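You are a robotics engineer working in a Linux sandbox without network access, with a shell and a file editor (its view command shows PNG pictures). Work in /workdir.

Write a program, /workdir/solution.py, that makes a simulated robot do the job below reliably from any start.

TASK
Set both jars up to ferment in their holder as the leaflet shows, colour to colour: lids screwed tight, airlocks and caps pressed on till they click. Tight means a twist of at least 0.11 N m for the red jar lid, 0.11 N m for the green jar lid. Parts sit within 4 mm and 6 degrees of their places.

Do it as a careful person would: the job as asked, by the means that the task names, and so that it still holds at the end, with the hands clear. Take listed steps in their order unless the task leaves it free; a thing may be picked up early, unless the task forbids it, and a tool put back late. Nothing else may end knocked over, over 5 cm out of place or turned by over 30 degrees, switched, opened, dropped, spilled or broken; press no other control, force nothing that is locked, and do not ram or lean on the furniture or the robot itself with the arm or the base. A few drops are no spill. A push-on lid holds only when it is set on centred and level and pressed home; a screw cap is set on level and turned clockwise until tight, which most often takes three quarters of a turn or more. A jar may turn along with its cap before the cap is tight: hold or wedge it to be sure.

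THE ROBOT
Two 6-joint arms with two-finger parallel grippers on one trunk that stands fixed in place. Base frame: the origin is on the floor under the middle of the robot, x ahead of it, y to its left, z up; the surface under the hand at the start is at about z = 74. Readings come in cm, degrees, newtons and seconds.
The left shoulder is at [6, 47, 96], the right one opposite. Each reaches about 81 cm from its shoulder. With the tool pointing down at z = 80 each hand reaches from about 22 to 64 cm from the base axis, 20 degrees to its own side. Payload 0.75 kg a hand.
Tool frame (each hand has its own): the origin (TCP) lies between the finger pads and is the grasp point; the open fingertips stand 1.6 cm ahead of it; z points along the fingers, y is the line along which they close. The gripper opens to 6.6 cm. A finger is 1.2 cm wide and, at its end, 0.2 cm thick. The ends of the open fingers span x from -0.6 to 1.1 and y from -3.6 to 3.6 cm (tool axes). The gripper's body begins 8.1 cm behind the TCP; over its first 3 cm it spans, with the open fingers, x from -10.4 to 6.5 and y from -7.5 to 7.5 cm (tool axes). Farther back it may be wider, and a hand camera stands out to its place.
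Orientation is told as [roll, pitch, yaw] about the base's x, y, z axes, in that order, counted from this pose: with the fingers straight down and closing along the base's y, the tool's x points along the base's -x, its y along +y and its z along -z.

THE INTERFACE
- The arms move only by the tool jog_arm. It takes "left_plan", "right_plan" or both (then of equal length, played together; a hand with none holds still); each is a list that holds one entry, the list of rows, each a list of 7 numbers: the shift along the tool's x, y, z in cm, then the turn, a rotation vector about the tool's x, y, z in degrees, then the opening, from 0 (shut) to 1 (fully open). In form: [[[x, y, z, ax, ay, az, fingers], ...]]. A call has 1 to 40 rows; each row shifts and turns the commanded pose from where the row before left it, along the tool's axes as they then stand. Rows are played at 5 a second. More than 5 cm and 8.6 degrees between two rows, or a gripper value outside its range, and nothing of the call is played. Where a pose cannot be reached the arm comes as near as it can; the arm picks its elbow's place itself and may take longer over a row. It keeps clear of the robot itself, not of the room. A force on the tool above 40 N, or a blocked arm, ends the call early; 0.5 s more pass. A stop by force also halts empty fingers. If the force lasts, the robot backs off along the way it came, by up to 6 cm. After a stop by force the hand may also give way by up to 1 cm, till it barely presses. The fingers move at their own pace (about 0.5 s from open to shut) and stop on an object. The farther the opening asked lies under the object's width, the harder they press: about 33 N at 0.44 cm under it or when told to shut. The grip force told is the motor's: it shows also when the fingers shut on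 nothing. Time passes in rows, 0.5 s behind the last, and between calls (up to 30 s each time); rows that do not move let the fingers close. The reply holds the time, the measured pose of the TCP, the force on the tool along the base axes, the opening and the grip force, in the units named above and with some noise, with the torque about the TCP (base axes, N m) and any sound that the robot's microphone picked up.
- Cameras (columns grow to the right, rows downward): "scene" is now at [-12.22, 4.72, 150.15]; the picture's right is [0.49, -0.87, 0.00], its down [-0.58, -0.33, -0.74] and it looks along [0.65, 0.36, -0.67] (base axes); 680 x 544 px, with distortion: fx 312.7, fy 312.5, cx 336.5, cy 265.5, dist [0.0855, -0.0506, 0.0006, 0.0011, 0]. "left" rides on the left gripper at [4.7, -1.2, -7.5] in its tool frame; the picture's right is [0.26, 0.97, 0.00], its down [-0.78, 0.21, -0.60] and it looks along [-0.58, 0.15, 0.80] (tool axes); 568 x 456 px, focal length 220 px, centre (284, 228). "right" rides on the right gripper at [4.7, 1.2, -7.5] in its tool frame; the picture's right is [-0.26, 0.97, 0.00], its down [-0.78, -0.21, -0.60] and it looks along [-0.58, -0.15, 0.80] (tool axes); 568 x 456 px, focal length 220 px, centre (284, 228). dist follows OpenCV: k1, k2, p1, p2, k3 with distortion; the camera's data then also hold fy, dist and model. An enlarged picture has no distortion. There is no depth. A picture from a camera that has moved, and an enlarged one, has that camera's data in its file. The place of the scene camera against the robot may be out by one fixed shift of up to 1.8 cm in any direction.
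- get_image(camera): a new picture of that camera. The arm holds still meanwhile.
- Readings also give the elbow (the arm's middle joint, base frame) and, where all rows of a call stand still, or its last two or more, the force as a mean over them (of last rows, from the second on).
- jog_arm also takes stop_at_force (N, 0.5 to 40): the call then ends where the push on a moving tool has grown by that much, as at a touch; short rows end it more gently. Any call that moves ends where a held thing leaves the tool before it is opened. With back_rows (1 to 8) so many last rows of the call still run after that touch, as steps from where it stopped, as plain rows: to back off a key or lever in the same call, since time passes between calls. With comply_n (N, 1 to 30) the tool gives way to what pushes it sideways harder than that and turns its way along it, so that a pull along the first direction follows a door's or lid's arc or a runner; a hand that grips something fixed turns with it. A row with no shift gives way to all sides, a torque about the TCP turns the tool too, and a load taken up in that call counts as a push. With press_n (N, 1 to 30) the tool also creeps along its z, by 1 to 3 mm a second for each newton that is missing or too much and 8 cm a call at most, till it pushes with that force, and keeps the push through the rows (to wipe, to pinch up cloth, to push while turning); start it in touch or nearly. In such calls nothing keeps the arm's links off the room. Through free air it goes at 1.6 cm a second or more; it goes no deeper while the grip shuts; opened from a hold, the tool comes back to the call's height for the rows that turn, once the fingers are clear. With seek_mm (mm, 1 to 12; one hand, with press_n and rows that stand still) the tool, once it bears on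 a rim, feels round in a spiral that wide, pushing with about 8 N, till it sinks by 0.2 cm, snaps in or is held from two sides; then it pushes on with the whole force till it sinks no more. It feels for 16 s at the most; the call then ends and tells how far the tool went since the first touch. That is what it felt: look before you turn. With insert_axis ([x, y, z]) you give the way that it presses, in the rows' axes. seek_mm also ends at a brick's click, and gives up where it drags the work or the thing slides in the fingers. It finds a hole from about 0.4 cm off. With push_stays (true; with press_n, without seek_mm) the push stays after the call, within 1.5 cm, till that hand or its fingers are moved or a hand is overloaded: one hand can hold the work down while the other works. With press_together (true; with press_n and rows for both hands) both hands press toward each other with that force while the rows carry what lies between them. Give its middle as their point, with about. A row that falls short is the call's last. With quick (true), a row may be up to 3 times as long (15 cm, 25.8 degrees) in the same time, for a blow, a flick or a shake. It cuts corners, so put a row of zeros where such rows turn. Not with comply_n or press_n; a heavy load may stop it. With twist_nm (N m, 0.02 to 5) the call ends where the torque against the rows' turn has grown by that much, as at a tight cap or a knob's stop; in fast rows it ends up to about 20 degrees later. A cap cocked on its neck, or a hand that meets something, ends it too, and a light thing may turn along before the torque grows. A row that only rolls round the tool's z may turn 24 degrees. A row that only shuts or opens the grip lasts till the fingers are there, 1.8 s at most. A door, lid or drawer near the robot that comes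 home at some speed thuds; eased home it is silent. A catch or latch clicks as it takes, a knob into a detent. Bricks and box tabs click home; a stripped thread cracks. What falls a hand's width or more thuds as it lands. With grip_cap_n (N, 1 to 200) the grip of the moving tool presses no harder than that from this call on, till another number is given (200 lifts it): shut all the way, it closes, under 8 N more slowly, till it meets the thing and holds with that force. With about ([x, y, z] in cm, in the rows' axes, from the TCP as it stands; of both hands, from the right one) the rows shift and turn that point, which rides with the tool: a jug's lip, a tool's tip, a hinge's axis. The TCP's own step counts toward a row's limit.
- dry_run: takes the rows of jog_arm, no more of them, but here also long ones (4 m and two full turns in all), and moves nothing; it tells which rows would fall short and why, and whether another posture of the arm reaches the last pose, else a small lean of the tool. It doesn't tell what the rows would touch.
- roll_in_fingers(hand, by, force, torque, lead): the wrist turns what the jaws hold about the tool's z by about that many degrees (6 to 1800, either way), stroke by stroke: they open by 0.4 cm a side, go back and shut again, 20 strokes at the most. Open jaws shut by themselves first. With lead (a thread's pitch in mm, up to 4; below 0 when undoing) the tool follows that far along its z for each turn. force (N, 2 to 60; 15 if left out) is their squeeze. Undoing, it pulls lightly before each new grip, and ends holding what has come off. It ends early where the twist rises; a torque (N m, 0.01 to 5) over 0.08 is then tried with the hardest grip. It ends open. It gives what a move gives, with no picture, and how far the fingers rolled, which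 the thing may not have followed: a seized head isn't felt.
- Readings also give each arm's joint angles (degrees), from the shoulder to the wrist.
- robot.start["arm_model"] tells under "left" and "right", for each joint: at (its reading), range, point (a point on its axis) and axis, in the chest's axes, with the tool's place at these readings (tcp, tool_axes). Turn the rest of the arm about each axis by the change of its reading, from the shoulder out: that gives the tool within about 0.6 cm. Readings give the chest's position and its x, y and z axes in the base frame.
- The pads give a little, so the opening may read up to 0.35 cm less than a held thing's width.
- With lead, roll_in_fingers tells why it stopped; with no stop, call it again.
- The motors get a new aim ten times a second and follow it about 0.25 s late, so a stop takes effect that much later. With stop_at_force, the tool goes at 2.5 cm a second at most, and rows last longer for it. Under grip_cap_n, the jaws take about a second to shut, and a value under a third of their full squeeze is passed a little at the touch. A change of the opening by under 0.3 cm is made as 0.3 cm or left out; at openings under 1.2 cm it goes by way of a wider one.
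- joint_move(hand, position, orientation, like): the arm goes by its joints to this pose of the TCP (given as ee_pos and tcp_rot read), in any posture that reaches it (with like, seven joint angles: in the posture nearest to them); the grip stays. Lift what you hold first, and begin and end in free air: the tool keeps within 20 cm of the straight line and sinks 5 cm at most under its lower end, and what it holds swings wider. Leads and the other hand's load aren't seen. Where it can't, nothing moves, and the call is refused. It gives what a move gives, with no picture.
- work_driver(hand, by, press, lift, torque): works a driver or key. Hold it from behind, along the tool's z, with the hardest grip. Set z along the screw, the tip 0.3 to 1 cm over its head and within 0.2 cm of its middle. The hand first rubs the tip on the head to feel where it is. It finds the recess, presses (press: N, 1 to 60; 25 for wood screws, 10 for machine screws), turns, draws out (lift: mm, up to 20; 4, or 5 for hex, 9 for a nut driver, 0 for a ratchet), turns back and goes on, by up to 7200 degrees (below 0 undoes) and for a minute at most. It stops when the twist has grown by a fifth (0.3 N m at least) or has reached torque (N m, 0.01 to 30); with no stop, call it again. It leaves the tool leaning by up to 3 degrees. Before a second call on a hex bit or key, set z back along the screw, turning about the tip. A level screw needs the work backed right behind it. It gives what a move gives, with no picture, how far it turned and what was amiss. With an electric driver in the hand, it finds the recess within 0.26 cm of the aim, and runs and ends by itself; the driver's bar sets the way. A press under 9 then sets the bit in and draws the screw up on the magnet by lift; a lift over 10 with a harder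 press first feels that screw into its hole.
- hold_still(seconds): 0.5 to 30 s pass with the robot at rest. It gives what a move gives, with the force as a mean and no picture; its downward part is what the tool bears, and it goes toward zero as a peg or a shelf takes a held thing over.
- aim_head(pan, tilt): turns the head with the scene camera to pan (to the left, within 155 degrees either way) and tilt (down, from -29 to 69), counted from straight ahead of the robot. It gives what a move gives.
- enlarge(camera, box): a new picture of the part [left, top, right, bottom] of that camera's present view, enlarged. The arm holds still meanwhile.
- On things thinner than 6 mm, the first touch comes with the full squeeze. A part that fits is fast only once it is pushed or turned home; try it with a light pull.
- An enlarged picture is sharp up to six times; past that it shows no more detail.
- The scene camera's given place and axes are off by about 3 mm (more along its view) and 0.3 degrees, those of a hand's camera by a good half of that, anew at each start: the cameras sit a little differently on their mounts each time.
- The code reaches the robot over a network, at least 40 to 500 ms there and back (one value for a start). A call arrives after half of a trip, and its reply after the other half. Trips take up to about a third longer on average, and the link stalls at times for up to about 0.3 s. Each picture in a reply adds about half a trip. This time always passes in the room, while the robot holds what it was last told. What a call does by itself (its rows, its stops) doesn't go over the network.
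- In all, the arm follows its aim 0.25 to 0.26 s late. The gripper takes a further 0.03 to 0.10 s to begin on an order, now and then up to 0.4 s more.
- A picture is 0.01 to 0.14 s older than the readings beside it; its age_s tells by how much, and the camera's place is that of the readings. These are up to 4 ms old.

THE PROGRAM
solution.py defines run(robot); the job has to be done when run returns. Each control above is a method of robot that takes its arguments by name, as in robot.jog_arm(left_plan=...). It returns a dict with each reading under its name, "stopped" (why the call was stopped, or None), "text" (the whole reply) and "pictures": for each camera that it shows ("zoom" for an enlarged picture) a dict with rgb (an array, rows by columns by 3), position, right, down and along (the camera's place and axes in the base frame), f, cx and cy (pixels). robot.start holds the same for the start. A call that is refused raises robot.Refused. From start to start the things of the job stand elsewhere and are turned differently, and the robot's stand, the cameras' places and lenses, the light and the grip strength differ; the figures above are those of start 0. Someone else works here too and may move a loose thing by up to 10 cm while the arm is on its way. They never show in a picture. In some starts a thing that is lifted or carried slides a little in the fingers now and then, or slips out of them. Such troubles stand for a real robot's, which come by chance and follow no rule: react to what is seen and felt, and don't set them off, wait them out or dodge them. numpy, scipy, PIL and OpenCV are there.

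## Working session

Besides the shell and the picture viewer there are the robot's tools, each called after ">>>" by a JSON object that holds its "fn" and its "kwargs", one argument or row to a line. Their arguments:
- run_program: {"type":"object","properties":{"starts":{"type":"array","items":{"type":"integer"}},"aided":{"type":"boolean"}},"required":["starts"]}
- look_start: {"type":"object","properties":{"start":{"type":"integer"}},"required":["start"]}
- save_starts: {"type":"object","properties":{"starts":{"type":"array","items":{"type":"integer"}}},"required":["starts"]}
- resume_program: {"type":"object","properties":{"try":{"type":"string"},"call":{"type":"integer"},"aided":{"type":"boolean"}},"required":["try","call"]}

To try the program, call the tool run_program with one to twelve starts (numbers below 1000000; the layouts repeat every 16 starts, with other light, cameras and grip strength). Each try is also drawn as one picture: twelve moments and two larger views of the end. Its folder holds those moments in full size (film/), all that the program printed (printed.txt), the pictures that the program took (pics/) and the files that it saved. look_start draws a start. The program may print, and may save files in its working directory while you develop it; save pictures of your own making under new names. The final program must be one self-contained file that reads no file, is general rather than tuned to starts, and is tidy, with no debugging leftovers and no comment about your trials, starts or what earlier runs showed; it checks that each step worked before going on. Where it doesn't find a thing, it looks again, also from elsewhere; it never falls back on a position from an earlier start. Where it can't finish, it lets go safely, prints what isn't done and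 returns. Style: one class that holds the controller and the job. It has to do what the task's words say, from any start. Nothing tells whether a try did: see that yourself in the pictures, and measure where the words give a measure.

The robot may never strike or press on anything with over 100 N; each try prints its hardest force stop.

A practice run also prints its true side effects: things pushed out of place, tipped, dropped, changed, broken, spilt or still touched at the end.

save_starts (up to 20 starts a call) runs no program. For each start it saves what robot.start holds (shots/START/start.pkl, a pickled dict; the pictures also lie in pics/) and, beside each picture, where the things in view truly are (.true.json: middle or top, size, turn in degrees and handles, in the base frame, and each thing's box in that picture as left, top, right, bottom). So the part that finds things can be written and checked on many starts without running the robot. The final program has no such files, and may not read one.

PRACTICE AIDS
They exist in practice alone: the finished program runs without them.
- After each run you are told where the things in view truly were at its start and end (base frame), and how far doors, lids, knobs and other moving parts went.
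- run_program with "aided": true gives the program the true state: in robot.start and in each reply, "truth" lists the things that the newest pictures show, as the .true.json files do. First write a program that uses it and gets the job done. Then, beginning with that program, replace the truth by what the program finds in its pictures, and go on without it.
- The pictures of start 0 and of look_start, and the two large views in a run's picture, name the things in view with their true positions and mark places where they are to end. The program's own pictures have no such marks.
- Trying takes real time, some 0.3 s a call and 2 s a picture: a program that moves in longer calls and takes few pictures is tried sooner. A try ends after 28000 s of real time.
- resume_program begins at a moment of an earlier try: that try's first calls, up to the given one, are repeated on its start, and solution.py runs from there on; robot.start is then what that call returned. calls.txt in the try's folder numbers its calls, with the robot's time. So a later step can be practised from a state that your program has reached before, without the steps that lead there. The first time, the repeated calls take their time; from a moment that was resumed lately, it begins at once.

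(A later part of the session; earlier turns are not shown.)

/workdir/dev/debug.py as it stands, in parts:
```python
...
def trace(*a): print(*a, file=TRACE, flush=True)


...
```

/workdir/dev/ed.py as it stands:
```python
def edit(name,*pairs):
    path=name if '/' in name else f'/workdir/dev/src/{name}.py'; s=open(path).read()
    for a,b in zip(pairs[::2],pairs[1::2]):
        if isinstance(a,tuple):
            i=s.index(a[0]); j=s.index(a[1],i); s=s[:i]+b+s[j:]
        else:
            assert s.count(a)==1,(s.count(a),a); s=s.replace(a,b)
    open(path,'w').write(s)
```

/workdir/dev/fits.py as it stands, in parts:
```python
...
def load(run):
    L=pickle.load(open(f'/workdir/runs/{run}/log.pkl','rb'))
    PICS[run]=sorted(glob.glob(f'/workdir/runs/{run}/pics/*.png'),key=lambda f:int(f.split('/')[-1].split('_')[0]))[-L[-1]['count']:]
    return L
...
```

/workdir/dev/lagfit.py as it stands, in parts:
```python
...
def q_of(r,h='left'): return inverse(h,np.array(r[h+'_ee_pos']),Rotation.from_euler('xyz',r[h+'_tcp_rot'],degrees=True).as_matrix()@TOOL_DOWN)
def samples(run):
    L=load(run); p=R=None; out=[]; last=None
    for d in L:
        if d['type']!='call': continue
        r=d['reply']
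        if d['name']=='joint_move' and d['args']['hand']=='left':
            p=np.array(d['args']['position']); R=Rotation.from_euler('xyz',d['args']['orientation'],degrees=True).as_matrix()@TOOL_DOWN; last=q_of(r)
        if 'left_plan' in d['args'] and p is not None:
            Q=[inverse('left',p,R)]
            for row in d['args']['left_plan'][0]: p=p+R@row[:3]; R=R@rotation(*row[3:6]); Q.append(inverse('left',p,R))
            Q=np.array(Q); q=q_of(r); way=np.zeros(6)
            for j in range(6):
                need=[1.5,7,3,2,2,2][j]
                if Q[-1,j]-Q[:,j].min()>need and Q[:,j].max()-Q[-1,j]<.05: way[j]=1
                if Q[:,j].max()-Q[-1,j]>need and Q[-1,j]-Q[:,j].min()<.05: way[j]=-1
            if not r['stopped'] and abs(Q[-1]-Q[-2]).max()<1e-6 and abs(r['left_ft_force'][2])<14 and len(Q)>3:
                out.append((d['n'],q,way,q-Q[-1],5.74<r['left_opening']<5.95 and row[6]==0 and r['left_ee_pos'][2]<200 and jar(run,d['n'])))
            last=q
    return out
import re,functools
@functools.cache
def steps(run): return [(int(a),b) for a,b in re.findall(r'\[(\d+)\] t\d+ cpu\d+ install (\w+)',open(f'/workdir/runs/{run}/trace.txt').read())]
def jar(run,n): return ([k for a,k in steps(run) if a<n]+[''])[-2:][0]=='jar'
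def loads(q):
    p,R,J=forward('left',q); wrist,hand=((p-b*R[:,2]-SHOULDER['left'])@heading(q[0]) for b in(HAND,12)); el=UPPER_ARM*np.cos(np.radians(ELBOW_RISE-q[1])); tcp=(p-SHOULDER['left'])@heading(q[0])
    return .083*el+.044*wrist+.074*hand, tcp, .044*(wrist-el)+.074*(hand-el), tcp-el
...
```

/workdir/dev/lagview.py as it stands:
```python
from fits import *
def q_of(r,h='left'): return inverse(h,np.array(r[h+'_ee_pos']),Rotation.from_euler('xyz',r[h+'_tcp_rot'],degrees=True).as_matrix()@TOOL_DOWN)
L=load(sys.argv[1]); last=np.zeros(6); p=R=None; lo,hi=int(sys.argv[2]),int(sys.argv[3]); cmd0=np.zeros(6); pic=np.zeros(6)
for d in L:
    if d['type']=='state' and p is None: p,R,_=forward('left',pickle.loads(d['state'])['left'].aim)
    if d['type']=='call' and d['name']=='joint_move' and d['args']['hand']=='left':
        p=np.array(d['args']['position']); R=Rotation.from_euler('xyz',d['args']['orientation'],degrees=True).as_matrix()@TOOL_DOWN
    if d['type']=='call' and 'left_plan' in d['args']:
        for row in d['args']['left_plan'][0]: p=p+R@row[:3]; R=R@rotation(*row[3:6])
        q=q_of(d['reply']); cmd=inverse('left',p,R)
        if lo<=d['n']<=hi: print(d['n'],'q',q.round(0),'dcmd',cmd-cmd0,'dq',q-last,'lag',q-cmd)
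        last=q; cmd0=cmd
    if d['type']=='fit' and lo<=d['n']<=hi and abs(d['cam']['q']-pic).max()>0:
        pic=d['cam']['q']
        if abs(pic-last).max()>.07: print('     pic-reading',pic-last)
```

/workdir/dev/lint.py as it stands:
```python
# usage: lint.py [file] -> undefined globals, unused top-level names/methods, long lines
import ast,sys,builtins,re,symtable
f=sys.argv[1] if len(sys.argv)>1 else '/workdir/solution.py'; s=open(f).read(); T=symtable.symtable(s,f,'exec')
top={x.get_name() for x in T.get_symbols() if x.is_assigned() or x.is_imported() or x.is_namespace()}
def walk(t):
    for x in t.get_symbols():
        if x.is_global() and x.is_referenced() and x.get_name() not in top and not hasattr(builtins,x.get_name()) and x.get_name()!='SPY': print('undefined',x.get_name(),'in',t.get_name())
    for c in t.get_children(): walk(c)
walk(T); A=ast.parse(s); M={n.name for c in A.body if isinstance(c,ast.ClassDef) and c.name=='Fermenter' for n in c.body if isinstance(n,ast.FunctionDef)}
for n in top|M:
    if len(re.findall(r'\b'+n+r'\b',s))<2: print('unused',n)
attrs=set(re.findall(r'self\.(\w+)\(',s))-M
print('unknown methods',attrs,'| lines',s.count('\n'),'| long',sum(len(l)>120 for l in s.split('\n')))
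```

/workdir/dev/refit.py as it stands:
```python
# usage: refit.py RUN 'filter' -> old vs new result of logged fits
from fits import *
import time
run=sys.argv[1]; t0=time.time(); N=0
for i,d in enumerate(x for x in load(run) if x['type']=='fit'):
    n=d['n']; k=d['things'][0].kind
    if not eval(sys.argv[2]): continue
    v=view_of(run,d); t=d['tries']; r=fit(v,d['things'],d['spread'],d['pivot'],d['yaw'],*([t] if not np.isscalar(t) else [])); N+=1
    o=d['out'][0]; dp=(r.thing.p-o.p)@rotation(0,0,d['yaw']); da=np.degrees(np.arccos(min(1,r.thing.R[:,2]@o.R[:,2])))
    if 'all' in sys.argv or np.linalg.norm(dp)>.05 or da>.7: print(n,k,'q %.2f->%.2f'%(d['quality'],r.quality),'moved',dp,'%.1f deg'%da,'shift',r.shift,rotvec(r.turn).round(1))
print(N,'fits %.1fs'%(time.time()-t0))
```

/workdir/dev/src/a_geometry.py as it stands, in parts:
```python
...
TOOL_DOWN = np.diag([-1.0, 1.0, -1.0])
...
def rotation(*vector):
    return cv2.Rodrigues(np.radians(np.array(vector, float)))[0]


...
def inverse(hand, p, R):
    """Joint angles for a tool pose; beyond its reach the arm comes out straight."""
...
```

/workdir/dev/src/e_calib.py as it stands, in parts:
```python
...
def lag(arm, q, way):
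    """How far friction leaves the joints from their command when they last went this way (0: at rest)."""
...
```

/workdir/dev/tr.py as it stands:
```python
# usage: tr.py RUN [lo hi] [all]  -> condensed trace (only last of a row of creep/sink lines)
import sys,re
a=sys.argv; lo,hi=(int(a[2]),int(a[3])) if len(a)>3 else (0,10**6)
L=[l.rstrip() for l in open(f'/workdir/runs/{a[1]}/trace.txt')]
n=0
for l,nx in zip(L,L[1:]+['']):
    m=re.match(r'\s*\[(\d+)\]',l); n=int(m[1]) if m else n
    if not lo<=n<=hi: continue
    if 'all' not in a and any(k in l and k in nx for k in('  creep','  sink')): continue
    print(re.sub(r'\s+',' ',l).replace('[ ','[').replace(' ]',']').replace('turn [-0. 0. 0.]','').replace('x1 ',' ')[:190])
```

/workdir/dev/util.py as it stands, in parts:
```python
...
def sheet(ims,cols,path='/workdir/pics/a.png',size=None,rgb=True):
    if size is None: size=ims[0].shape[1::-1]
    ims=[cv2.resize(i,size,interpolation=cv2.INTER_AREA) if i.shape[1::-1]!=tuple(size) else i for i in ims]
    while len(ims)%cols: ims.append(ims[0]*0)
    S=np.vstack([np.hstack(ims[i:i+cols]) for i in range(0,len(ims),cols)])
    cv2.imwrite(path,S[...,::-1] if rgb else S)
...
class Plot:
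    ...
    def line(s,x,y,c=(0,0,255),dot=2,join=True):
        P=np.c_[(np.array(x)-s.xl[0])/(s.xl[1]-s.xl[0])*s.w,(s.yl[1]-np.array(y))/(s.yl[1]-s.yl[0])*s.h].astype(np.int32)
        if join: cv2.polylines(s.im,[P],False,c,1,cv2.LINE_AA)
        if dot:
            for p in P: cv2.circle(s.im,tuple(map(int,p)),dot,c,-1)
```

View /workdir/pics/a.png

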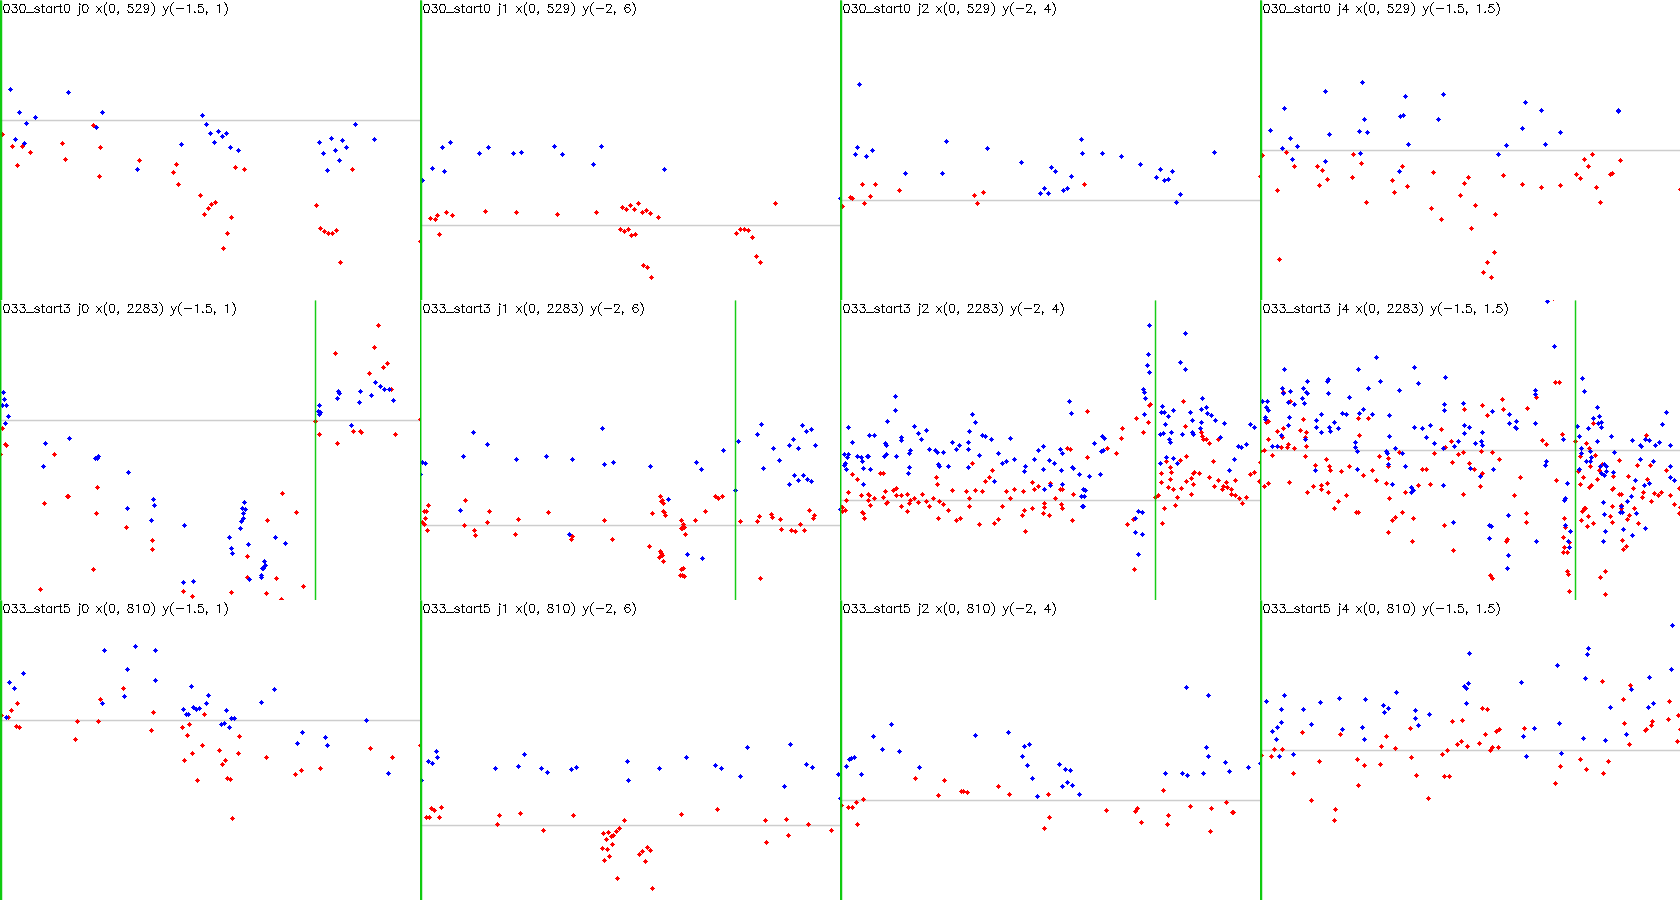

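```bash
cd /workdir/dev && sed -n 48,50p ../runs/033_start3/calls.txt | cut -c1-400; cat > t2.py <<'E'
from lagfit import *
def track(L,f):
    p=R=None; out=[]
    for d in L:
        if d['type']!='call': continue
        r=d['reply']
        if d['name']=='joint_move' and d['args']['hand']=='left':
            p=np.array(d['args']['position']); R=Rotation.from_euler('xyz',d['args']['orientation'],degrees=True).as_matrix()@TOOL_DOWN
        if 'left_plan' in d['args'] and p is not None:
            for row in d['args']['left_plan'][0]: row=f(np.array(row)); p=p+R@row[:3]; R=R@rotation(*row[3:6])
            out.append(q_of(r)-inverse('left',p,R))
    return np.array(out)
for run in ['033_start3','033_start1','033_start5']:
    L=load(run); print(run, sum(len(d['args']['left_plan'][0]) for d in L if d['type']=='call' and 'left_plan' in d['args']))
    for name,f in [('exact',lambda r:r),('2,2',lambda r:r.round(2)),('2,1',lambda r:np.r_[r[:3].round(2),r[3:].round(1)]),('1,1',lambda r:r.round(1)),('3,3',lambda r:r.round(3)),('f32',lambda r:r.astype(np.float32)),('f16',lambda r:r.astype(np.float16).astype(float))]:
        E=track(L,f); print('  ',name,np.sqrt((E**2).mean(0)))
E
python3 t2.py
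```

```text
48 112.5 s hold_still
49 112.7 s enlarge
50 114.2 s jog_arm
033_start3 8461
   exact [0.88 1.76 0.71 0.86 0.53 1.17]
   2,2 [0.18 1.91 0.48 0.28 0.37 0.34]
   2,1 [0.67 2.02 2.66 3.86 2.74 4.39]
   1,1 [ 2.79 10.38  9.4   6.64  7.43  8.45]
   3,3 [0.89 1.78 0.71 0.86 0.55 1.19]
   f32 [0.88 1.76 0.71 0.86 0.53 1.17]
   f16 [0.88 1.74 0.71 0.85 0.53 1.17]
033_start1 5937
   exact [1.69 4.31 2.71 0.62 0.77 0.89]
   2,2 [1.57 4.44 2.62 0.32 0.73 0.37]
   2,1 [1.72 4.82 3.24 2.77 2.09 2.25]
   1,1 [ 3.31  9.22 15.14  4.19  6.53  5.33]
   3,3 [1.69 4.31 2.71 0.61 0.77 0.87]
   f32 [1.69 4.31 2.71 0.62 0.77 0.89]
   f16 [1.69 4.31 2.71 0.63 0.77 0.9 ]
033_start5 3509
   exact [0.27 0.97 0.52 0.46 0.46 0.6 ]
   2,2 [0.16 1.04 0.46 0.33 0.35 0.38]
   2,1 [0.71 1.92 2.18 1.18 2.6  2.75]
   1,1 [2.64 8.99 8.94 1.66 3.13 4.66]
   3,3 [0.28 0.97 0.52 0.46 0.46 0.61]
   f32 [0.27 0.97 0.52 0.46 0.46 0.6 ]
   f16 [0.26 0.97 0.51 0.45 0.44 0.59]
```

```bash
cd /workdir/dev
sed -i "s/for row in d\['args'\]\['left_plan'\]\[0\]: p=/for row in np.round(d['args']['left_plan'][0],2): p=/" lagfit.py lagview.py
python3 - <<'E'
from ed import edit
edit('/workdir/dev/lagfit.py',"and abs(r['left_ft_force'][2])<14 and","and free(run,d['n']) and",
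"def loads(q):","""@functools.cache
def marks(run): return [(int(a),b) for a,b in re.findall(r'\\[(\\d+)\\] t\\d+ cpu\\d+ (\\w+)',open(f'/workdir/runs/{run}/trace.txt').read())]
def free(run,n): return ([k for a,k in marks(run) if a<n]+['']*2)[-3] not in('screw','press','press_from_above','free_hands')
def loads(q):""")
E
python3 lagfit.py 030_start0 033_start{1,2,3,4,5,6}; cat > t1.py <<'E'
from lagfit import *
from util import sheet
ims=[]
for run in ['033_start1','033_start2','033_start3','033_start4','033_start6']:
    S=samples(run)
    for j,k,xl,yl in((1,0,(2,11),(-2,7)),(2,2,(0,5),(-2,4)),(2,None,(20,150),(-2,4)),(4,None,(20,150),(-1.5,1.5))):
        P=Plot(420,250,xl,yl,f'{run} j{j}')
        for w,jar_,c in((1,0,(255,0,0)),(-1,0,(0,0,255)),(1,1,(255,160,0)),(-1,1,(0,200,200))):
            D=np.array([(loads(q)[k] if k is not None else q[2],lag[j]) for n,q,way,lag,jr in S if way[j]==w and jr==jar_])
            if len(D): P.line(D[:,0],D[:,1],c,2,False)
        ims.append(P.im)
sheet(ims,4,size=(420,250))
E
python3 t1.py
```

```text
030_start0 | j1+1 n12 [0.26 0.01 0.  ] sd0.08 | j1-1 n15 [2.12 0.23 0.24] sd0.09 | j2+1 n13 [-0.07  0.07  0.09] sd0.07 | j2-1 n16 [0.72 0.32 0.  ] sd0.22
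     others [(0, 1, -0.17), (0, -1, 0.08), (3, 1, 0.01), (3, -1, 0.15), (4, 1, -0.18), (4, -1, 0.28), (5, 1, -0.2), (5, -1, 0.05)]
033_start1 | j1+1 n27 [0.14 0.09 0.18] sd0.16 | j1-1 n19 [2.19 0.25 0.45] sd0.11 | j2+1 n123 [-0.08  0.08  0.2 ] sd0.34 | j2-1 n112 [0.94 0.27 0.02] sd0.58
     others [(0, 1, -0.12), (0, -1, 0.09), (3, 1, -0.26), (3, -1, 0.1), (4, 1, -0.18), (4, -1, 0.24), (5, 1, -0.21), (5, -1, 0.24)]
033_start2 | j1+1 n29 [0.24 0.11 0.2 ] sd0.16 | j1-1 n18 [2.21 0.27 0.44] sd0.12 | j2+1 n89 [-0.14  0.05  0.19] sd0.20 | j2-1 n78 [0.72 0.34 0.17] sd0.32
     others [(0, 1, -0.09), (0, -1, 0.13), (3, 1, -0.25), (3, -1, 0.03), (4, 1, -0.16), (4, -1, 0.3), (5, 1, -0.13), (5, -1, 0.19)]
033_start3 | j1+1 n38 [0.2  0.05 0.16] sd0.09 | j1-1 n35 [2.27 0.25 0.2 ] sd0.15 | j2+1 n140 [-0.05  0.06  0.13] sd0.23 | j2-1 n131 [0.81 0.22 0.12] sd0.33
     others [(0, 1, -0.12), (0, -1, 0.16), (3, 1, -0.14), (3, -1, 0.08), (4, 1, -0.17), (4, -1, 0.24), (5, 1, -0.27), (5, -1, 0.13)]
033_start4 | j1+1 n23 [0.14 0.13 0.09] sd0.16 | j1-1 n22 [2.2  0.29 0.72] sd0.16 | j2+1 n71 [ 0.01 -0.13  0.25] sd0.67 | j2-1 n64 [ 0.88 -0.07  0.3 ] sd0.75
     others [(0, 1, -0.1), (0, -1, 0.1), (3, 1, -0.31), (3, -1, 0.1), (4, 1, -0.16), (4, -1, 0.33), (5, 1, -0.17), (5, -1, 0.29)]
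033_start5 | j1+1 n20 [0.2  0.04 0.  ] sd0.23 | j1-1 n22 [2.2  0.26 0.  ] sd0.19 | j2+1 n28 [-0.14  0.14  0.1 ] sd0.19 | j2-1 n23 [0.68 0.64 0.28] sd0.42
     others [(0, 1, -0.08), (0, -1, 0.1), (3, 1, -0.27), (3, -1, 0.16), (4, 1, -0.14), (4, -1, 0.24), (5, 1, -0.26), (5, -1, 0.14)]
033_start6 | j1+1 n33 [ 0.21 -0.06  0.  ] sd1.40 | j1-1 n33 [2.38 0.28 0.  ] sd0.22 | j2+1 n105 [-0.03 -0.03  0.26] sd0.43 | j2-1 n98 [0.68 0.32 0.34] sd1.00
     others [(0, 1, -0.16), (0, -1, 0.13), (3, 1, -0.28), (3, -1, 0.03), (4, 1, -0.17), (4, -1, 0.34), (5, 1, -0.18), (5, -1, 0.19)]
```

View /workdir/pics/a.png

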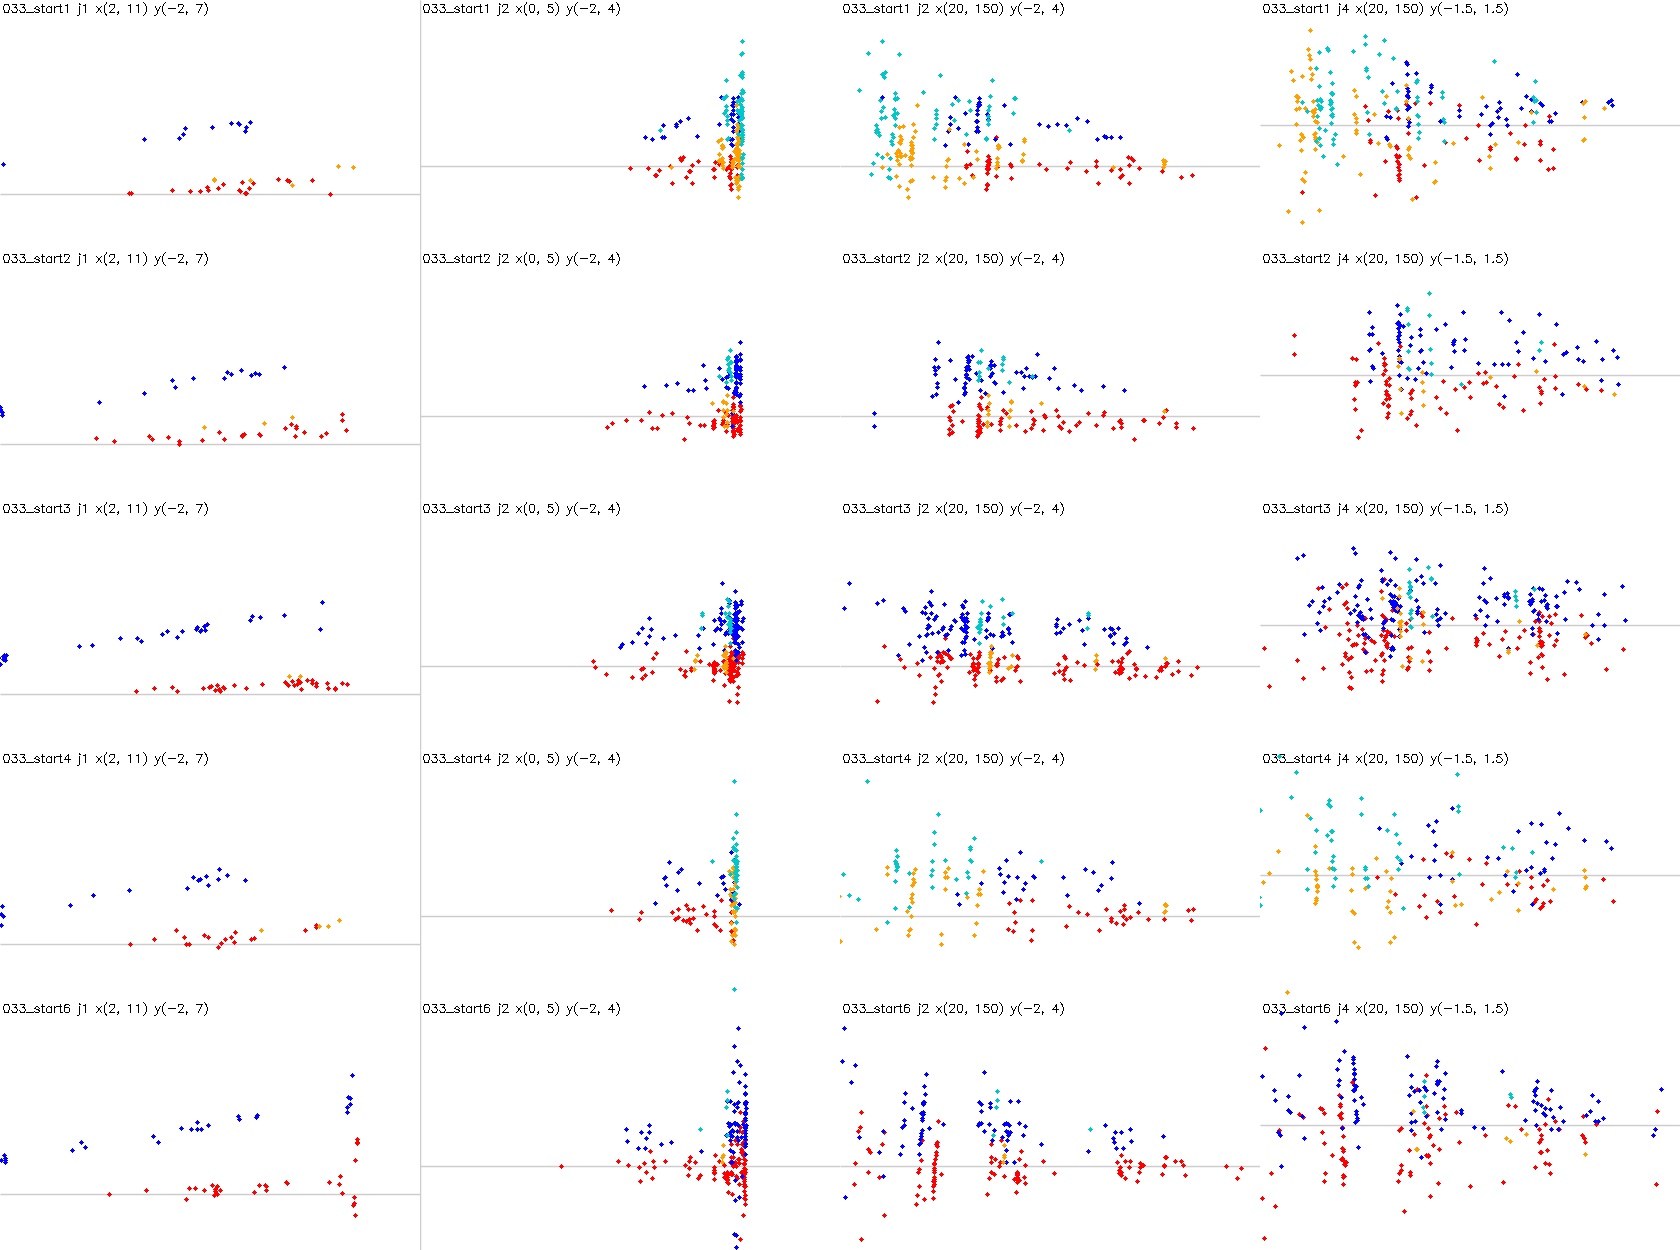

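```bash
cd /workdir/dev && grep -n "blocked" ../runs/033_start1/trace.txt | grep TROUBLE | cut -c1-60; python3 - <<'E'
import re,subprocess
t=open('/workdir/runs/033_start1/trace.txt').read()
for n in re.findall(r'\[(\d+)\] TROUBLE the left arm was stopped',t)[:3]:
    n=int(n); print(subprocess.run(f'python3 lagview.py 033_start1 {n-4} {n+2} | grep -v pic-; python3 tr.py 033_start1 {n-4} {n}',shell=True,capture_output=True,text=True).stdout)
E
grep -h "install\|tilt\|TROUBLE" ../runs/033_start1/trace.txt | cut -c1-80 | tr '\n' ';' | sed 's/  */ /g; s/t[0-9]* cpu[0-9]* //g'
```

```text
143:   [170] TROUBLE the left arm was stopped: stopped in ro
149:   [172] TROUBLE the left arm was stopped: stopped in ro
1030:   [686] TROUBLE the left arm was stopped: stopped in r
1036:   [688] TROUBLE the left arm was stopped: stopped in r
168 q [-37.  57.  40.  -1.  51.   3.] dcmd [-0.07  0.07 -2.05 -0.3   1.32  0.31] dq [-0.01 -0.08 -1.31 -0.21  0.9   0.03] lag [ 0.04  3.83  0.87 -0.06 -0.   -0.08]
169 q [-34.  54.  47.  -1.  52.   3.] dcmd [ 29.93 -59.53  51.81   1.2   10.31  -2.14] dq [ 3.13 -3.34  6.62  0.55  0.81 -0.21] lag [-26.75  60.02 -44.33  -0.72  -9.51   1.85]
171 q [-29.  51.  56.  -1.  51.   2.] dcmd [ 3.29 -5.63  7.36  0.25 -1.46 -0.48] dq [ 4.85 -2.99  9.24  0.03 -0.64 -0.42] lag [-25.2   62.66 -42.45  -0.94  -8.69   1.91]
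 [167] fit jar q0.73 shift [0. -0. 0.] turn [-0. 0. -0.]
 [167] fit holder q0.70 shift [0.02 0.02 0.] 
 [167] close miss [-0.21 0.07 -0.13]
 [168] TROUBLE the green jar does not go in
[168] t303 cpu25 free_hands
[168] t303 cpu25 take_stock
[168] t303 cpu25 survey
 [169] ['stops so far: 1', 'stopped in row 9 (left hand): the arm was blocked; the commanded pose is now the measured one']
 [170] ['stops so far: 1']
 [170] TROUBLE the left arm was stopped: stopped in row 9 (left hand): the arm was blocked; the commanded pose is now the measured one
[170] t307 cpu26 free_hands
[170] t307 cpu26 take_stock
[170] t307 cpu26 survey

168 q [-37.  57.  40.  -1.  51.   3.] dcmd [-0.07  0.07 -2.05 -0.3   1.32  0.31] dq [-0.01 -0.08 -1.31 -0.21  0.9   0.03] lag [ 0.04  3.83  0.87 -0.06 -0.   -0.08]
169 q [-34.  54.  47.  -1.  52.   3.] dcmd [ 29.93 -59.53  51.81   1.2   10.31  -2.14] dq [ 3.13 -3.34  6.62  0.55  0.81 -0.21] lag [-26.75  60.02 -44.33  -0.72  -9.51   1.85]
171 q [-29.  51.  56.  -1.  51.   2.] dcmd [ 3.29 -5.63  7.36  0.25 -1.46 -0.48] dq [ 4.85 -2.99  9.24  0.03 -0.64 -0.42] lag [-25.2   62.66 -42.45  -0.94  -8.69   1.91]
173 q [ -3. -10. 102.   0.  57.   0.] dcmd [ 0.47 -0.53  3.11  0.07 -2.59 -0.1 ] dq [ 25.53 -61.    45.71   1.05   6.09  -1.99] lag [-0.14  2.18  0.15  0.04 -0.02  0.01]
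174 q [ 13. -41. 120.  -0.  75.  -0.] dcmd [ 16.   -30.13  18.7   -0.61  18.19  -0.51] dq [ 16.31 -31.11  18.67  -0.44  18.04  -0.76] lag [ 0.17  1.2   0.11  0.21 -0.17 -0.23]
 [168] TROUBLE the green jar does not go in
[168] t303 cpu25 free_hands
[168] t303 cpu25 take_stock
[168] t303 cpu25 survey
 [169] ['stops so far: 1', 'stopped in row 9 (left hand): the arm was blocked; the commanded pose is now the measured one']
 [170] ['stops so far: 1']
 [170] TROUBLE the left arm was stopped: stopped in row 9 (left hand): the arm was blocked; the commanded pose is now the measured one
[170] t307 cpu26 free_hands
[170] t307 cpu26 take_stock
[170] t307 cpu26 survey
 [171] ['stops so far: 2', 'stopped in row 10 (left hand): the arm was blocked; the commanded pose is now the measured one']
 [172] ['stops so far: 2']
 [172] TROUBLE the left arm was stopped: stopped in row 10 (left hand): the arm was blocked; the commanded pose is now the measured one
[172] t311 cpu26 free_hands
[172] t311 cpu26 take_stock
[172] t311 cpu26 survey

684 q [-37.  55.  46.  -2.  48.   4.] dcmd [-0.34 -1.43 -1.34 -0.85  0.68  1.06] dq [-0.16 -0.09 -0.31 -0.58  0.43  0.95] lag [ 0.12  4.4   1.18  0.1  -0.04  0.01]
685 q [-34.  51.  53.  -2.  49.   4.] dcmd [ 32.85 -64.1   53.38   1.5   14.58  -2.24] dq [ 3.02 -3.86  6.82  0.    1.05  0.33] lag [-29.71  64.64 -45.38  -1.39 -13.58   2.58]
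687 q [-32.  51.  49.  -2.  58.   4.] dcmd [-4.53 10.2  -9.43  0.19 -1.1  -0.47] dq [ 1.58 -0.42 -3.87  0.11  8.8  -0.8 ] lag [-23.61  54.01 -39.82  -1.47  -3.68   2.25]
 [682] ['stops so far: 2']
 [683] fit jar q0.71 shift [0. -0.01 -0.] 
 [683] fit holder q0.73 shift [-0.02 -0. -0.01] turn [0. -0. -0.]
 [683] close miss [-0.23 0.09 -0.17]
 [684] ['stops so far: 2']
 [684] TROUBLE the green jar does not go in
[684] t1126 cpu64 free_hands
[684] t1126 cpu64 take_stock
[684] t1126 cpu64 survey
 [685] ['stops so far: 3', 'stopped in row 9 (left hand): the arm was blocked; the commanded pose is now the measured one']
 [686] ['stops so far: 3']
 [686] TROUBLE the left arm was stopped: stopped in row 9 (left hand): the arm was blocked; the commanded pose is now the measured one
[686] t1130 cpu64 free_hands
[686] t1130 cpu64 take_stock
[686] t1130 cpu64 survey

[37] install jar green; [37] tilt 30 cost 1.4; [168] TROUBLE the green jar does not go in; [170] TROUBLE the left arm was stopped: stopped in row 9 (left hand): the arm; [172] TROUBLE the left arm was stopped: stopped in row 10 (left hand): the ar;[190] install jar green; [190] tilt 35 cost 1.4; [328] TROUBLE the green jar does not go in;[346] install jar green; [346] tilt 40 cost 2.5; [502] TROUBLE the green jar does not go in;[520] install jar green; [520] tilt 30 cost 2.9; [684] TROUBLE the green jar does not go in; [686] TROUBLE the left arm was stopped: stopped in row 9 (left hand): the arm; [688] TROUBLE the left arm was stopped: stopped in row 13 (left hand): the ar;[706] install jar red; [706] tilt 25 cost 0.0; [855] TROUBLE the red jar does not go in;[873] install jar red; [873] tilt 30 cost 0.4;[1013] install weight red; [1013] tilt 25 cost 0.3; [1207] TROUBLE the weight does not go in;[1225] install weight red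; [1225] tilt 30 cost 0.6;[1302] install lid red; [1302] tilt 25 cost 2.6;[1413] install airlock red; [1413] tilt 70 cost 5.8;[1454] install float red; [1454] tilt 25 cost 0.0;[1513] install cap red; [1553] tilt 25 cost 0.2;
```

```bash
cd /workdir/dev && python3 tr.py 033_start1 350 420 all | grep -v "fit\|stops so far" | cut -c1-110; python3 lagview.py 033_start1 356 385 | grep -v pic- | cut -c1-170
```

```text
 [352] grasp error [-0.32 -0.09 -0.12] force [-4.2, 0.9, 1.7]
 [353] width 5.85
[356] t631 cpu46 line_up
 [360] miss [-0.19 0.23 -2.52] radial -0.29 lean 0.4
 [361] creep [-0.08 0.1 -2.07]
 [362] creep [-0.06 0.1 -1.94]
 [363] creep [-0.07 0.1 -1.83]
 [364] creep [-0.11 0.11 -1.78]
 [365] creep [-0.02 -0.02 -1.43]
 [366] creep [-0.04 -0.02 -1.39]
 [367] creep [-0.1 -0. -1.42]
 [368] creep [-0.14 0.03 -1.35]
 [369] creep [-0.2 0.07 -1.3]
 [370] creep [-0.09 -0.05 -0.91]
 [371] creep [-0.06 0.11 -0.95]
 [372] creep [0.13 -0.02 -0.49]
 [373] creep [0.14 -0.03 -0.48]
 [374] creep [0.15 -0.02 -0.48]
 [375] creep [0.15 -0.02 -0.47]
 [376] creep [0.16 -0.02 -0.47]
 [378] close miss [0.19 -0. -0.46]
[379] t663 cpu47 line_up
 [383] miss [0.04 0.31 -2.27] radial -0.16 lean 0.3
 [384] creep [-0.05 0.24 -2.31]
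 [385] creep [-0.01 0.04 -1.9]
 [386] creep [-0.09 0.07 -2.]
 [387] creep [-0.15 0.06 -1.93]
 [388] creep [-0.14 0.04 -1.78]
 [389] creep [-0.16 0.02 -1.65]
 [390] creep [-0.13 0.02 -1.53]
 [391] creep [-0.14 -0.02 -1.45]
 [392] creep [-0.04 0.03 -1.16]
 [393] creep [-0.04 0.03 -1.06]
 [394] creep [-0.08 0.05 -1.09]
 [395] creep [-0.01 0.01 -0.81]
 [396] creep [-0.09 0.08 -0.88]
 [397] creep [-0.09 0.07 -0.74]
 [398] creep [0.02 -0. -0.46]
 [400] close miss [0.08 -0. -0.41]
 [401] sink [0.07 -0.01 -0.34] behind 0.06 [0.0, 0.4, -2.5]
 [402] sink [0.04 0.02 -0.36] behind 0.21 [-0.4, 1.2, -1.8]
 [403] sink [0.02 0.05 -0.35] behind 0.32 [-1.0, 1.4, -2.5]
[404] t697 cpu47 line_up
 [408] miss [0.28 0.09 -2.44] radial 0.16 lean 2.4
 [412] miss [0.23 0.26 -2.09] radial 0.03 lean 0.4
 [413] creep [0.13 0.24 -2.13]
 [414] creep [0.01 0.07 -2.14]
 [415] creep [-0.12 0.09 -2.21]
 [416] creep [-0.19 0.1 -2.16]
 [417] creep [-0.06 0.01 -1.74]
 [418] creep [-0.02 -0.03 -1.52]
 [419] creep [-0.12 0.03 -1.55]
 [420] creep [-0.19 0.07 -1.58]
356 q [-37.  48.  58.   0.  35.   2.] dcmd [-0.52  1.79  1.66 -0.8  -3.19  1.34] dq [-0.61  1.94  0.86 -1.4  -2.9   1.65] lag [ 0.04  0.97  0.36 -0.1   0.41 -0.11]
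357 q [-37.  49.  55.  -1.  36.   4.] dcmd [-0.44  1.84 -4.18 -1.13  1.7   1.48] dq [-0.4   1.59 -3.06 -1.06  1.18  1.7 ] lag [ 0.09  0.72  1.48 -0.04 -0.12  0.11]
358 q [-37.  49.  57.   0.  34.   2.] dcmd [ 0.48 -3.58  3.88  0.97 -2.74 -1.25] dq [ 0.35 -0.14  2.11  0.94 -1.77 -1.64] lag [-0.04  4.16 -0.29 -0.06  0.85 -0.28]
361 q [-37.  49.  58.  -0.  33.   2.] dcmd [ 0.04  0.04  0.96  0.06 -0.99 -0.08] dq [ 0.01 -0.22  1.31 -0.12 -1.19  0.17] lag [-0.08  3.9   0.07 -0.24  0.65 -0.03]
362 q [-37.  49.  59.  -0.  32.   2.] dcmd [ 0.01  0.04  0.54  0.02 -0.58 -0.02] dq [-0.02 -0.04  0.39 -0.03 -0.44  0.04] lag [-0.11  3.82 -0.08 -0.29  0.79  0.02]
363 q [-37.  49.  59.   0.  32.   2.] dcmd [ 0.03  0.07  0.45  0.05 -0.52 -0.06] dq [ 0.04 -0.06  0.43  0.23 -0.57 -0.23] lag [-0.1   3.68 -0.11 -0.1   0.74 -0.15]
364 q [-37.  49.  59.   0.  31.   2.] dcmd [ 0.03  0.08  0.44  0.05 -0.52 -0.06] dq [ 0.01 -0.01  0.22  0.   -0.4  -0.01] lag [-0.12  3.59 -0.33 -0.15  0.85 -0.1 ]
365 q [-37.  49.  60.   0.  31.   2.] dcmd [ 0.01  0.02  0.55  0.02 -0.57 -0.02] dq [ 0.05 -0.1   0.89  0.06 -0.79 -0.09] lag [-0.08  3.48  0.01 -0.11  0.63 -0.16]
366 q [-37.  49.  60.   0.  30.   2.] dcmd [-0.01  0.23  0.16 -0.01 -0.39  0.01] dq [ 0.01 -0.01  0.14  0.01 -0.23 -0.02] lag [-0.06  3.24 -0.01 -0.09  0.79 -0.2 ]
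367 q [-37.  49.  60.   0.  30.   2.] dcmd [-0.01  0.23  0.15 -0.01 -0.38  0.01] dq [ 0.01 -0.04  0.11 -0.   -0.27 -0.01] lag [-0.04  2.97 -0.05 -0.08  0.9  -0.22]
368 q [-37.  49.  61.   0.  29.   2.] dcmd [-0.01  0.15  0.34 -0.01 -0.49  0.02] dq [-0.01 -0.04  0.35 -0.02 -0.62  0.02] lag [-0.04  2.79 -0.04 -0.09  0.77 -0.22]
369 q [-37.  49.  61.  -0.  29.   2.] dcmd [-0.01  0.09  0.46 -0.01 -0.54  0.02] dq [-0.03 -0.02  0.28 -0.2  -0.56  0.26] lag [-0.06  2.68 -0.22 -0.28  0.76  0.02]
370 q [-37.  49.  62.   0.  28.   2.] dcmd [ 0.01  0.    0.64  0.02 -0.65 -0.02] dq [ 0.03  0.03  0.68  0.05 -0.62 -0.06] lag [-0.03  2.71 -0.18 -0.25  0.79 -0.02]
371 q [-37.  49.  62.   0.  28.   2.] dcmd [-0.24  0.2   0.21 -0.37 -0.41  0.5 ] dq [-0.12 -0.02  0.05  0.04 -0.23  0.05] lag [ 0.09  2.5  -0.34  0.16  0.96 -0.47]
372 q [-37.  49.  63.   0.  27.   2.] dcmd [-0.01  0.13  0.36 -0.02 -0.48  0.02] dq [-0.02 -0.07  1.03 -0.01 -0.86  0.03] lag [ 0.09  2.3   0.33  0.16  0.59 -0.46]
373 q [-37.  48.  63.   0.  27.   2.] dcmd [-0.    0.06 -0.04 -0.   -0.03  0.  ] dq [ 0.   -0.02  0.06  0.   -0.04 -0.  ] lag [ 0.09  2.21  0.43  0.17  0.57 -0.47]
374 q [-37.  48.  63.   0.  27.   2.] dcmd [-0.    0.02  0.02 -0.   -0.04  0.  ] dq [-0.01 -0.    0.01 -0.02 -0.    0.03] lag [ 0.07  2.19  0.42  0.15  0.61 -0.44]
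375 q [-37.  48.  63.   0.  27.   2.] dcmd [-0.    0.02  0.02 -0.   -0.04  0.  ] dq [ 0.    0.01  0.    0.   -0.01 -0.  ] lag [ 0.08  2.18  0.41  0.15  0.63 -0.45]
376 q [-37.  48.  63.   0.  27.   2.] dcmd [-0.    0.02  0.02 -0.   -0.04  0.  ] dq [-0.01 -0.02  0.03 -0.01 -0.02  0.01] lag [ 0.07  2.14  0.43  0.14  0.65 -0.43]
379 q [-37.  48.  63.   0.  28.   2.] dcmd [-0.02 -2.28 -0.38 -0.38  0.75  0.3 ] dq [-0.04 -0.37 -0.02  0.03  0.49  0.08] lag [ 0.05  4.04  0.79  0.54  0.4  -0.64]
380 q [-37.  49.  55.  -1.  35.   4.] dcmd [-0.35  4.12 -7.88 -0.36  7.92  0.67] dq [-0.33  1.01 -7.55 -0.98  7.65  1.33] lag [ 0.07  0.93  1.12 -0.08  0.13  0.01]
381 q [-37.  49.  59.  -0.  33.   3.] dcmd [ 0.47 -3.53  3.83  0.92 -2.72 -1.19] dq [ 0.21 -0.58  3.25  0.74 -2.59 -0.76] lag [-0.19  3.89  0.54 -0.26  0.26  0.44]
384 q [-37.  48.  59.  -0.  32.   3.] dcmd [ 0.14  0.06  0.48  0.18 -0.54 -0.25] dq [ 0.15 -0.15  0.23  0.17 -0.29 -0.26] lag [-0.18  3.69  0.29 -0.27  0.52  0.43]
385 q [-37.  48.  60.   0.  31.   2.] dcmd [ 0.09  0.01  0.62  0.13 -0.63 -0.18] dq [ 0.13 -0.05  0.93  0.16 -0.87 -0.23] lag [-0.14  3.62  0.59 -0.25  0.28  0.38]
```

```bash
cd /workdir/dev && cat > steps.py <<'E'
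# usage: steps.py RUN... -> one-line outline of the steps
import sys,re
for run in sys.argv[1:]:
    o=run+': '; k=0
    for l in open(f'/workdir/runs/{run}/trace.txt'):
        m=re.match(r'\s*\[(\d+)\] (?:t\d+ cpu\d+ )?(.*)',l)
        if not m: continue
        n,s=m[1],m[2].strip()
        if s.startswith('install'): o+=f' | {n} '+s[8:].replace(' green','G').replace(' red','R')
        elif s.startswith('tilt'): o+=' t'+s.split()[1]
        elif s.startswith('line_up'): o+=' L'
        elif s.startswith('TROUBLE'): o+=f' !{n}({s[8:].replace("the ","")[:32]})'
        elif s.startswith(('ferry','scout','calibrate r','press_from')): o+=f' {s.split()[0][:5]}'
    print(o)
E
python3 steps.py 033_start{2,3,4,5,6}; cat > track.py <<'E'
# usage: track.py RUN name [lo hi] -> true path of a thing
import sys,pickle,numpy as np
L=pickle.load(open(f'/workdir/runs/{sys.argv[1]}/log.pkl','rb')); lo,hi=map(int,sys.argv[3:5]) if len(sys.argv)>3 else (0,1e9); last={}; step=float(sys.argv[5]) if len(sys.argv)>5 else .5
for d in L:
    if d['type']=='call' and lo<=d['n']<=hi and d['reply'].get('truth'):
        T=[t for t in d['reply']['truth'] if t['name']==sys.argv[2]]
        for i,t in enumerate(T):
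            c=np.array(t['centre'])
            if all(np.linalg.norm(c-x)>step for x in last.values()): print(d['n'],t['centre'],'tilt',t['tilt'],'yaw',t['yaw'],'tcp',d['reply'].get('left_ee_pos'),d['reply'].get('left_opening')); last[i]=c
E
python3 track.py 033_start6 "jar holder"
```

```text
033_start2:  | 36 jarG t25 L L L L L L !170(green jar does not go in) | 188 jarG t30 L L L L L | 320 jarR t25 L | 365 weightG t25 L L L L L L !570(weight does not go in) | 588 weightG t30 L L L | 707 weightR t25 L | 762 lidG t25 L | 845 lidR t25 L L | 936 airlockG ferry calib t60 L | 1019 airlockR ferry t60 L | 1083 floatG t25 L L L | 1193 floatR t45 L | 1235 capG t25 L | 1277 capR t30 L L L
033_start3:  | 36 jarR t25 L L L L L L !219(red jar does not go in) | 237 jarR t30 L | 295 jarG t25 L L | 367 weightR t25 L L L L L L !508(weight does not go in) | 526 weightR t30 L L L L L L !673(weight does not go in) | 691 weightR t20 L L L L L L !812(weight does not go in) | 829 weightR t35 L L L L L L | 993 weightG t25 L | 1046 lidR t25 L L L L L L !1237(red lid does not go in) | 1254 lidR t30 L | 1345 lidG t25 L L | 1453 airlockR ferry calib t60 L | 1534 airlockG ferry t60 L | 1598 floatR t30 !1606(float is not between fingers) | 1618 floatR t30 !1626(float is not between fingers) | 1638 floatR t30 L L !1715(left arm was stopped: stopped in) | 1733 floatR t25 L L L L L L !1821(float does not go in) | 1838 floatR t20 L L L | 1910 floatG t45 L | 1956 capR t25 L press !2009(red cap does not click) | 2018 capR press !2033(red cap does not click) | 2042 capR press !2057(red cap does not click) | 2066 capR press !2081(red cap does not click) | 2090 capR press !2105(red cap does not click) | 2114 capR press !2129(red cap does not click) | 2138 capG t25 L L L L L L
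033_start4:  | 36 jarG t25 !40(green jar is not where it was) | 49 jarG t25 L L L L L L !146(green jar does not go in) | 164 jarG t30 L L L L L L !297(green jar does not go in) | 315 jarG t35 L L L L L L !477(green jar does not go in) | 495 jarG t20 L L L L L L !578(green jar does not go in) | 596 jarG t25 L L L L L L !707(green jar does not go in) | 725 jarR t25 L | 788 weightR t25 L | 839 lidR t25 L | 907 airlockR t55 L | 949 floatR t25 L L | 1011 capR t25 L L press !1099(red cap does not click) | 1108 capR press
033_start5:  | 36 jarG t25 L L L L L | 148 jarR t25 L | 192 weightG t25 L | 236 weightR t25 L L | 294 lidG t25 L L | 393 lidR t25 L | 461 airlockG ferry calib t65 L L L | 571 airlockR t55 L L | 621 floatG t25 L | 664 floatR t30 L | 705 capG t30 L | 747 capR t25 L press
033_start6:  | 36 jarR t25 L L | 107 jarG t25 L | 157 weightR t25 L L L L L L !310(weight does not go in) | 327 weightR t20 L !340(red jar is not where it was) | 356 weightR t30 L !369(red jar is not where it was) | 386 weightR t35 L L L L L L !532(weight does not go in) | 550 weightR t40 L L L L L L !766(weight does not go in) | 784 weightR t30 L L L L L !885(left arm was stopped: row 4 (row) | 902 weightG t25 L L L L | 1049 lidG t25 L L | 1164 airlockG ferry calib t60 L | 1243 floatG t25 L L L | 1331 capG t25 L L L L press !1458(green cap does not click) | 1467 capG press !1490(green cap does not click) | 1499 capG press
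1 [45.6, 7.6, 75.5] tilt 0 yaw 96.0 tcp [43.24, 27.7, 98.13] 6.61
365 [38.8, -6.7, 75.5] tilt 0 yaw 140.0 tcp [24.83, -8.78, 93.1] 1.42
```

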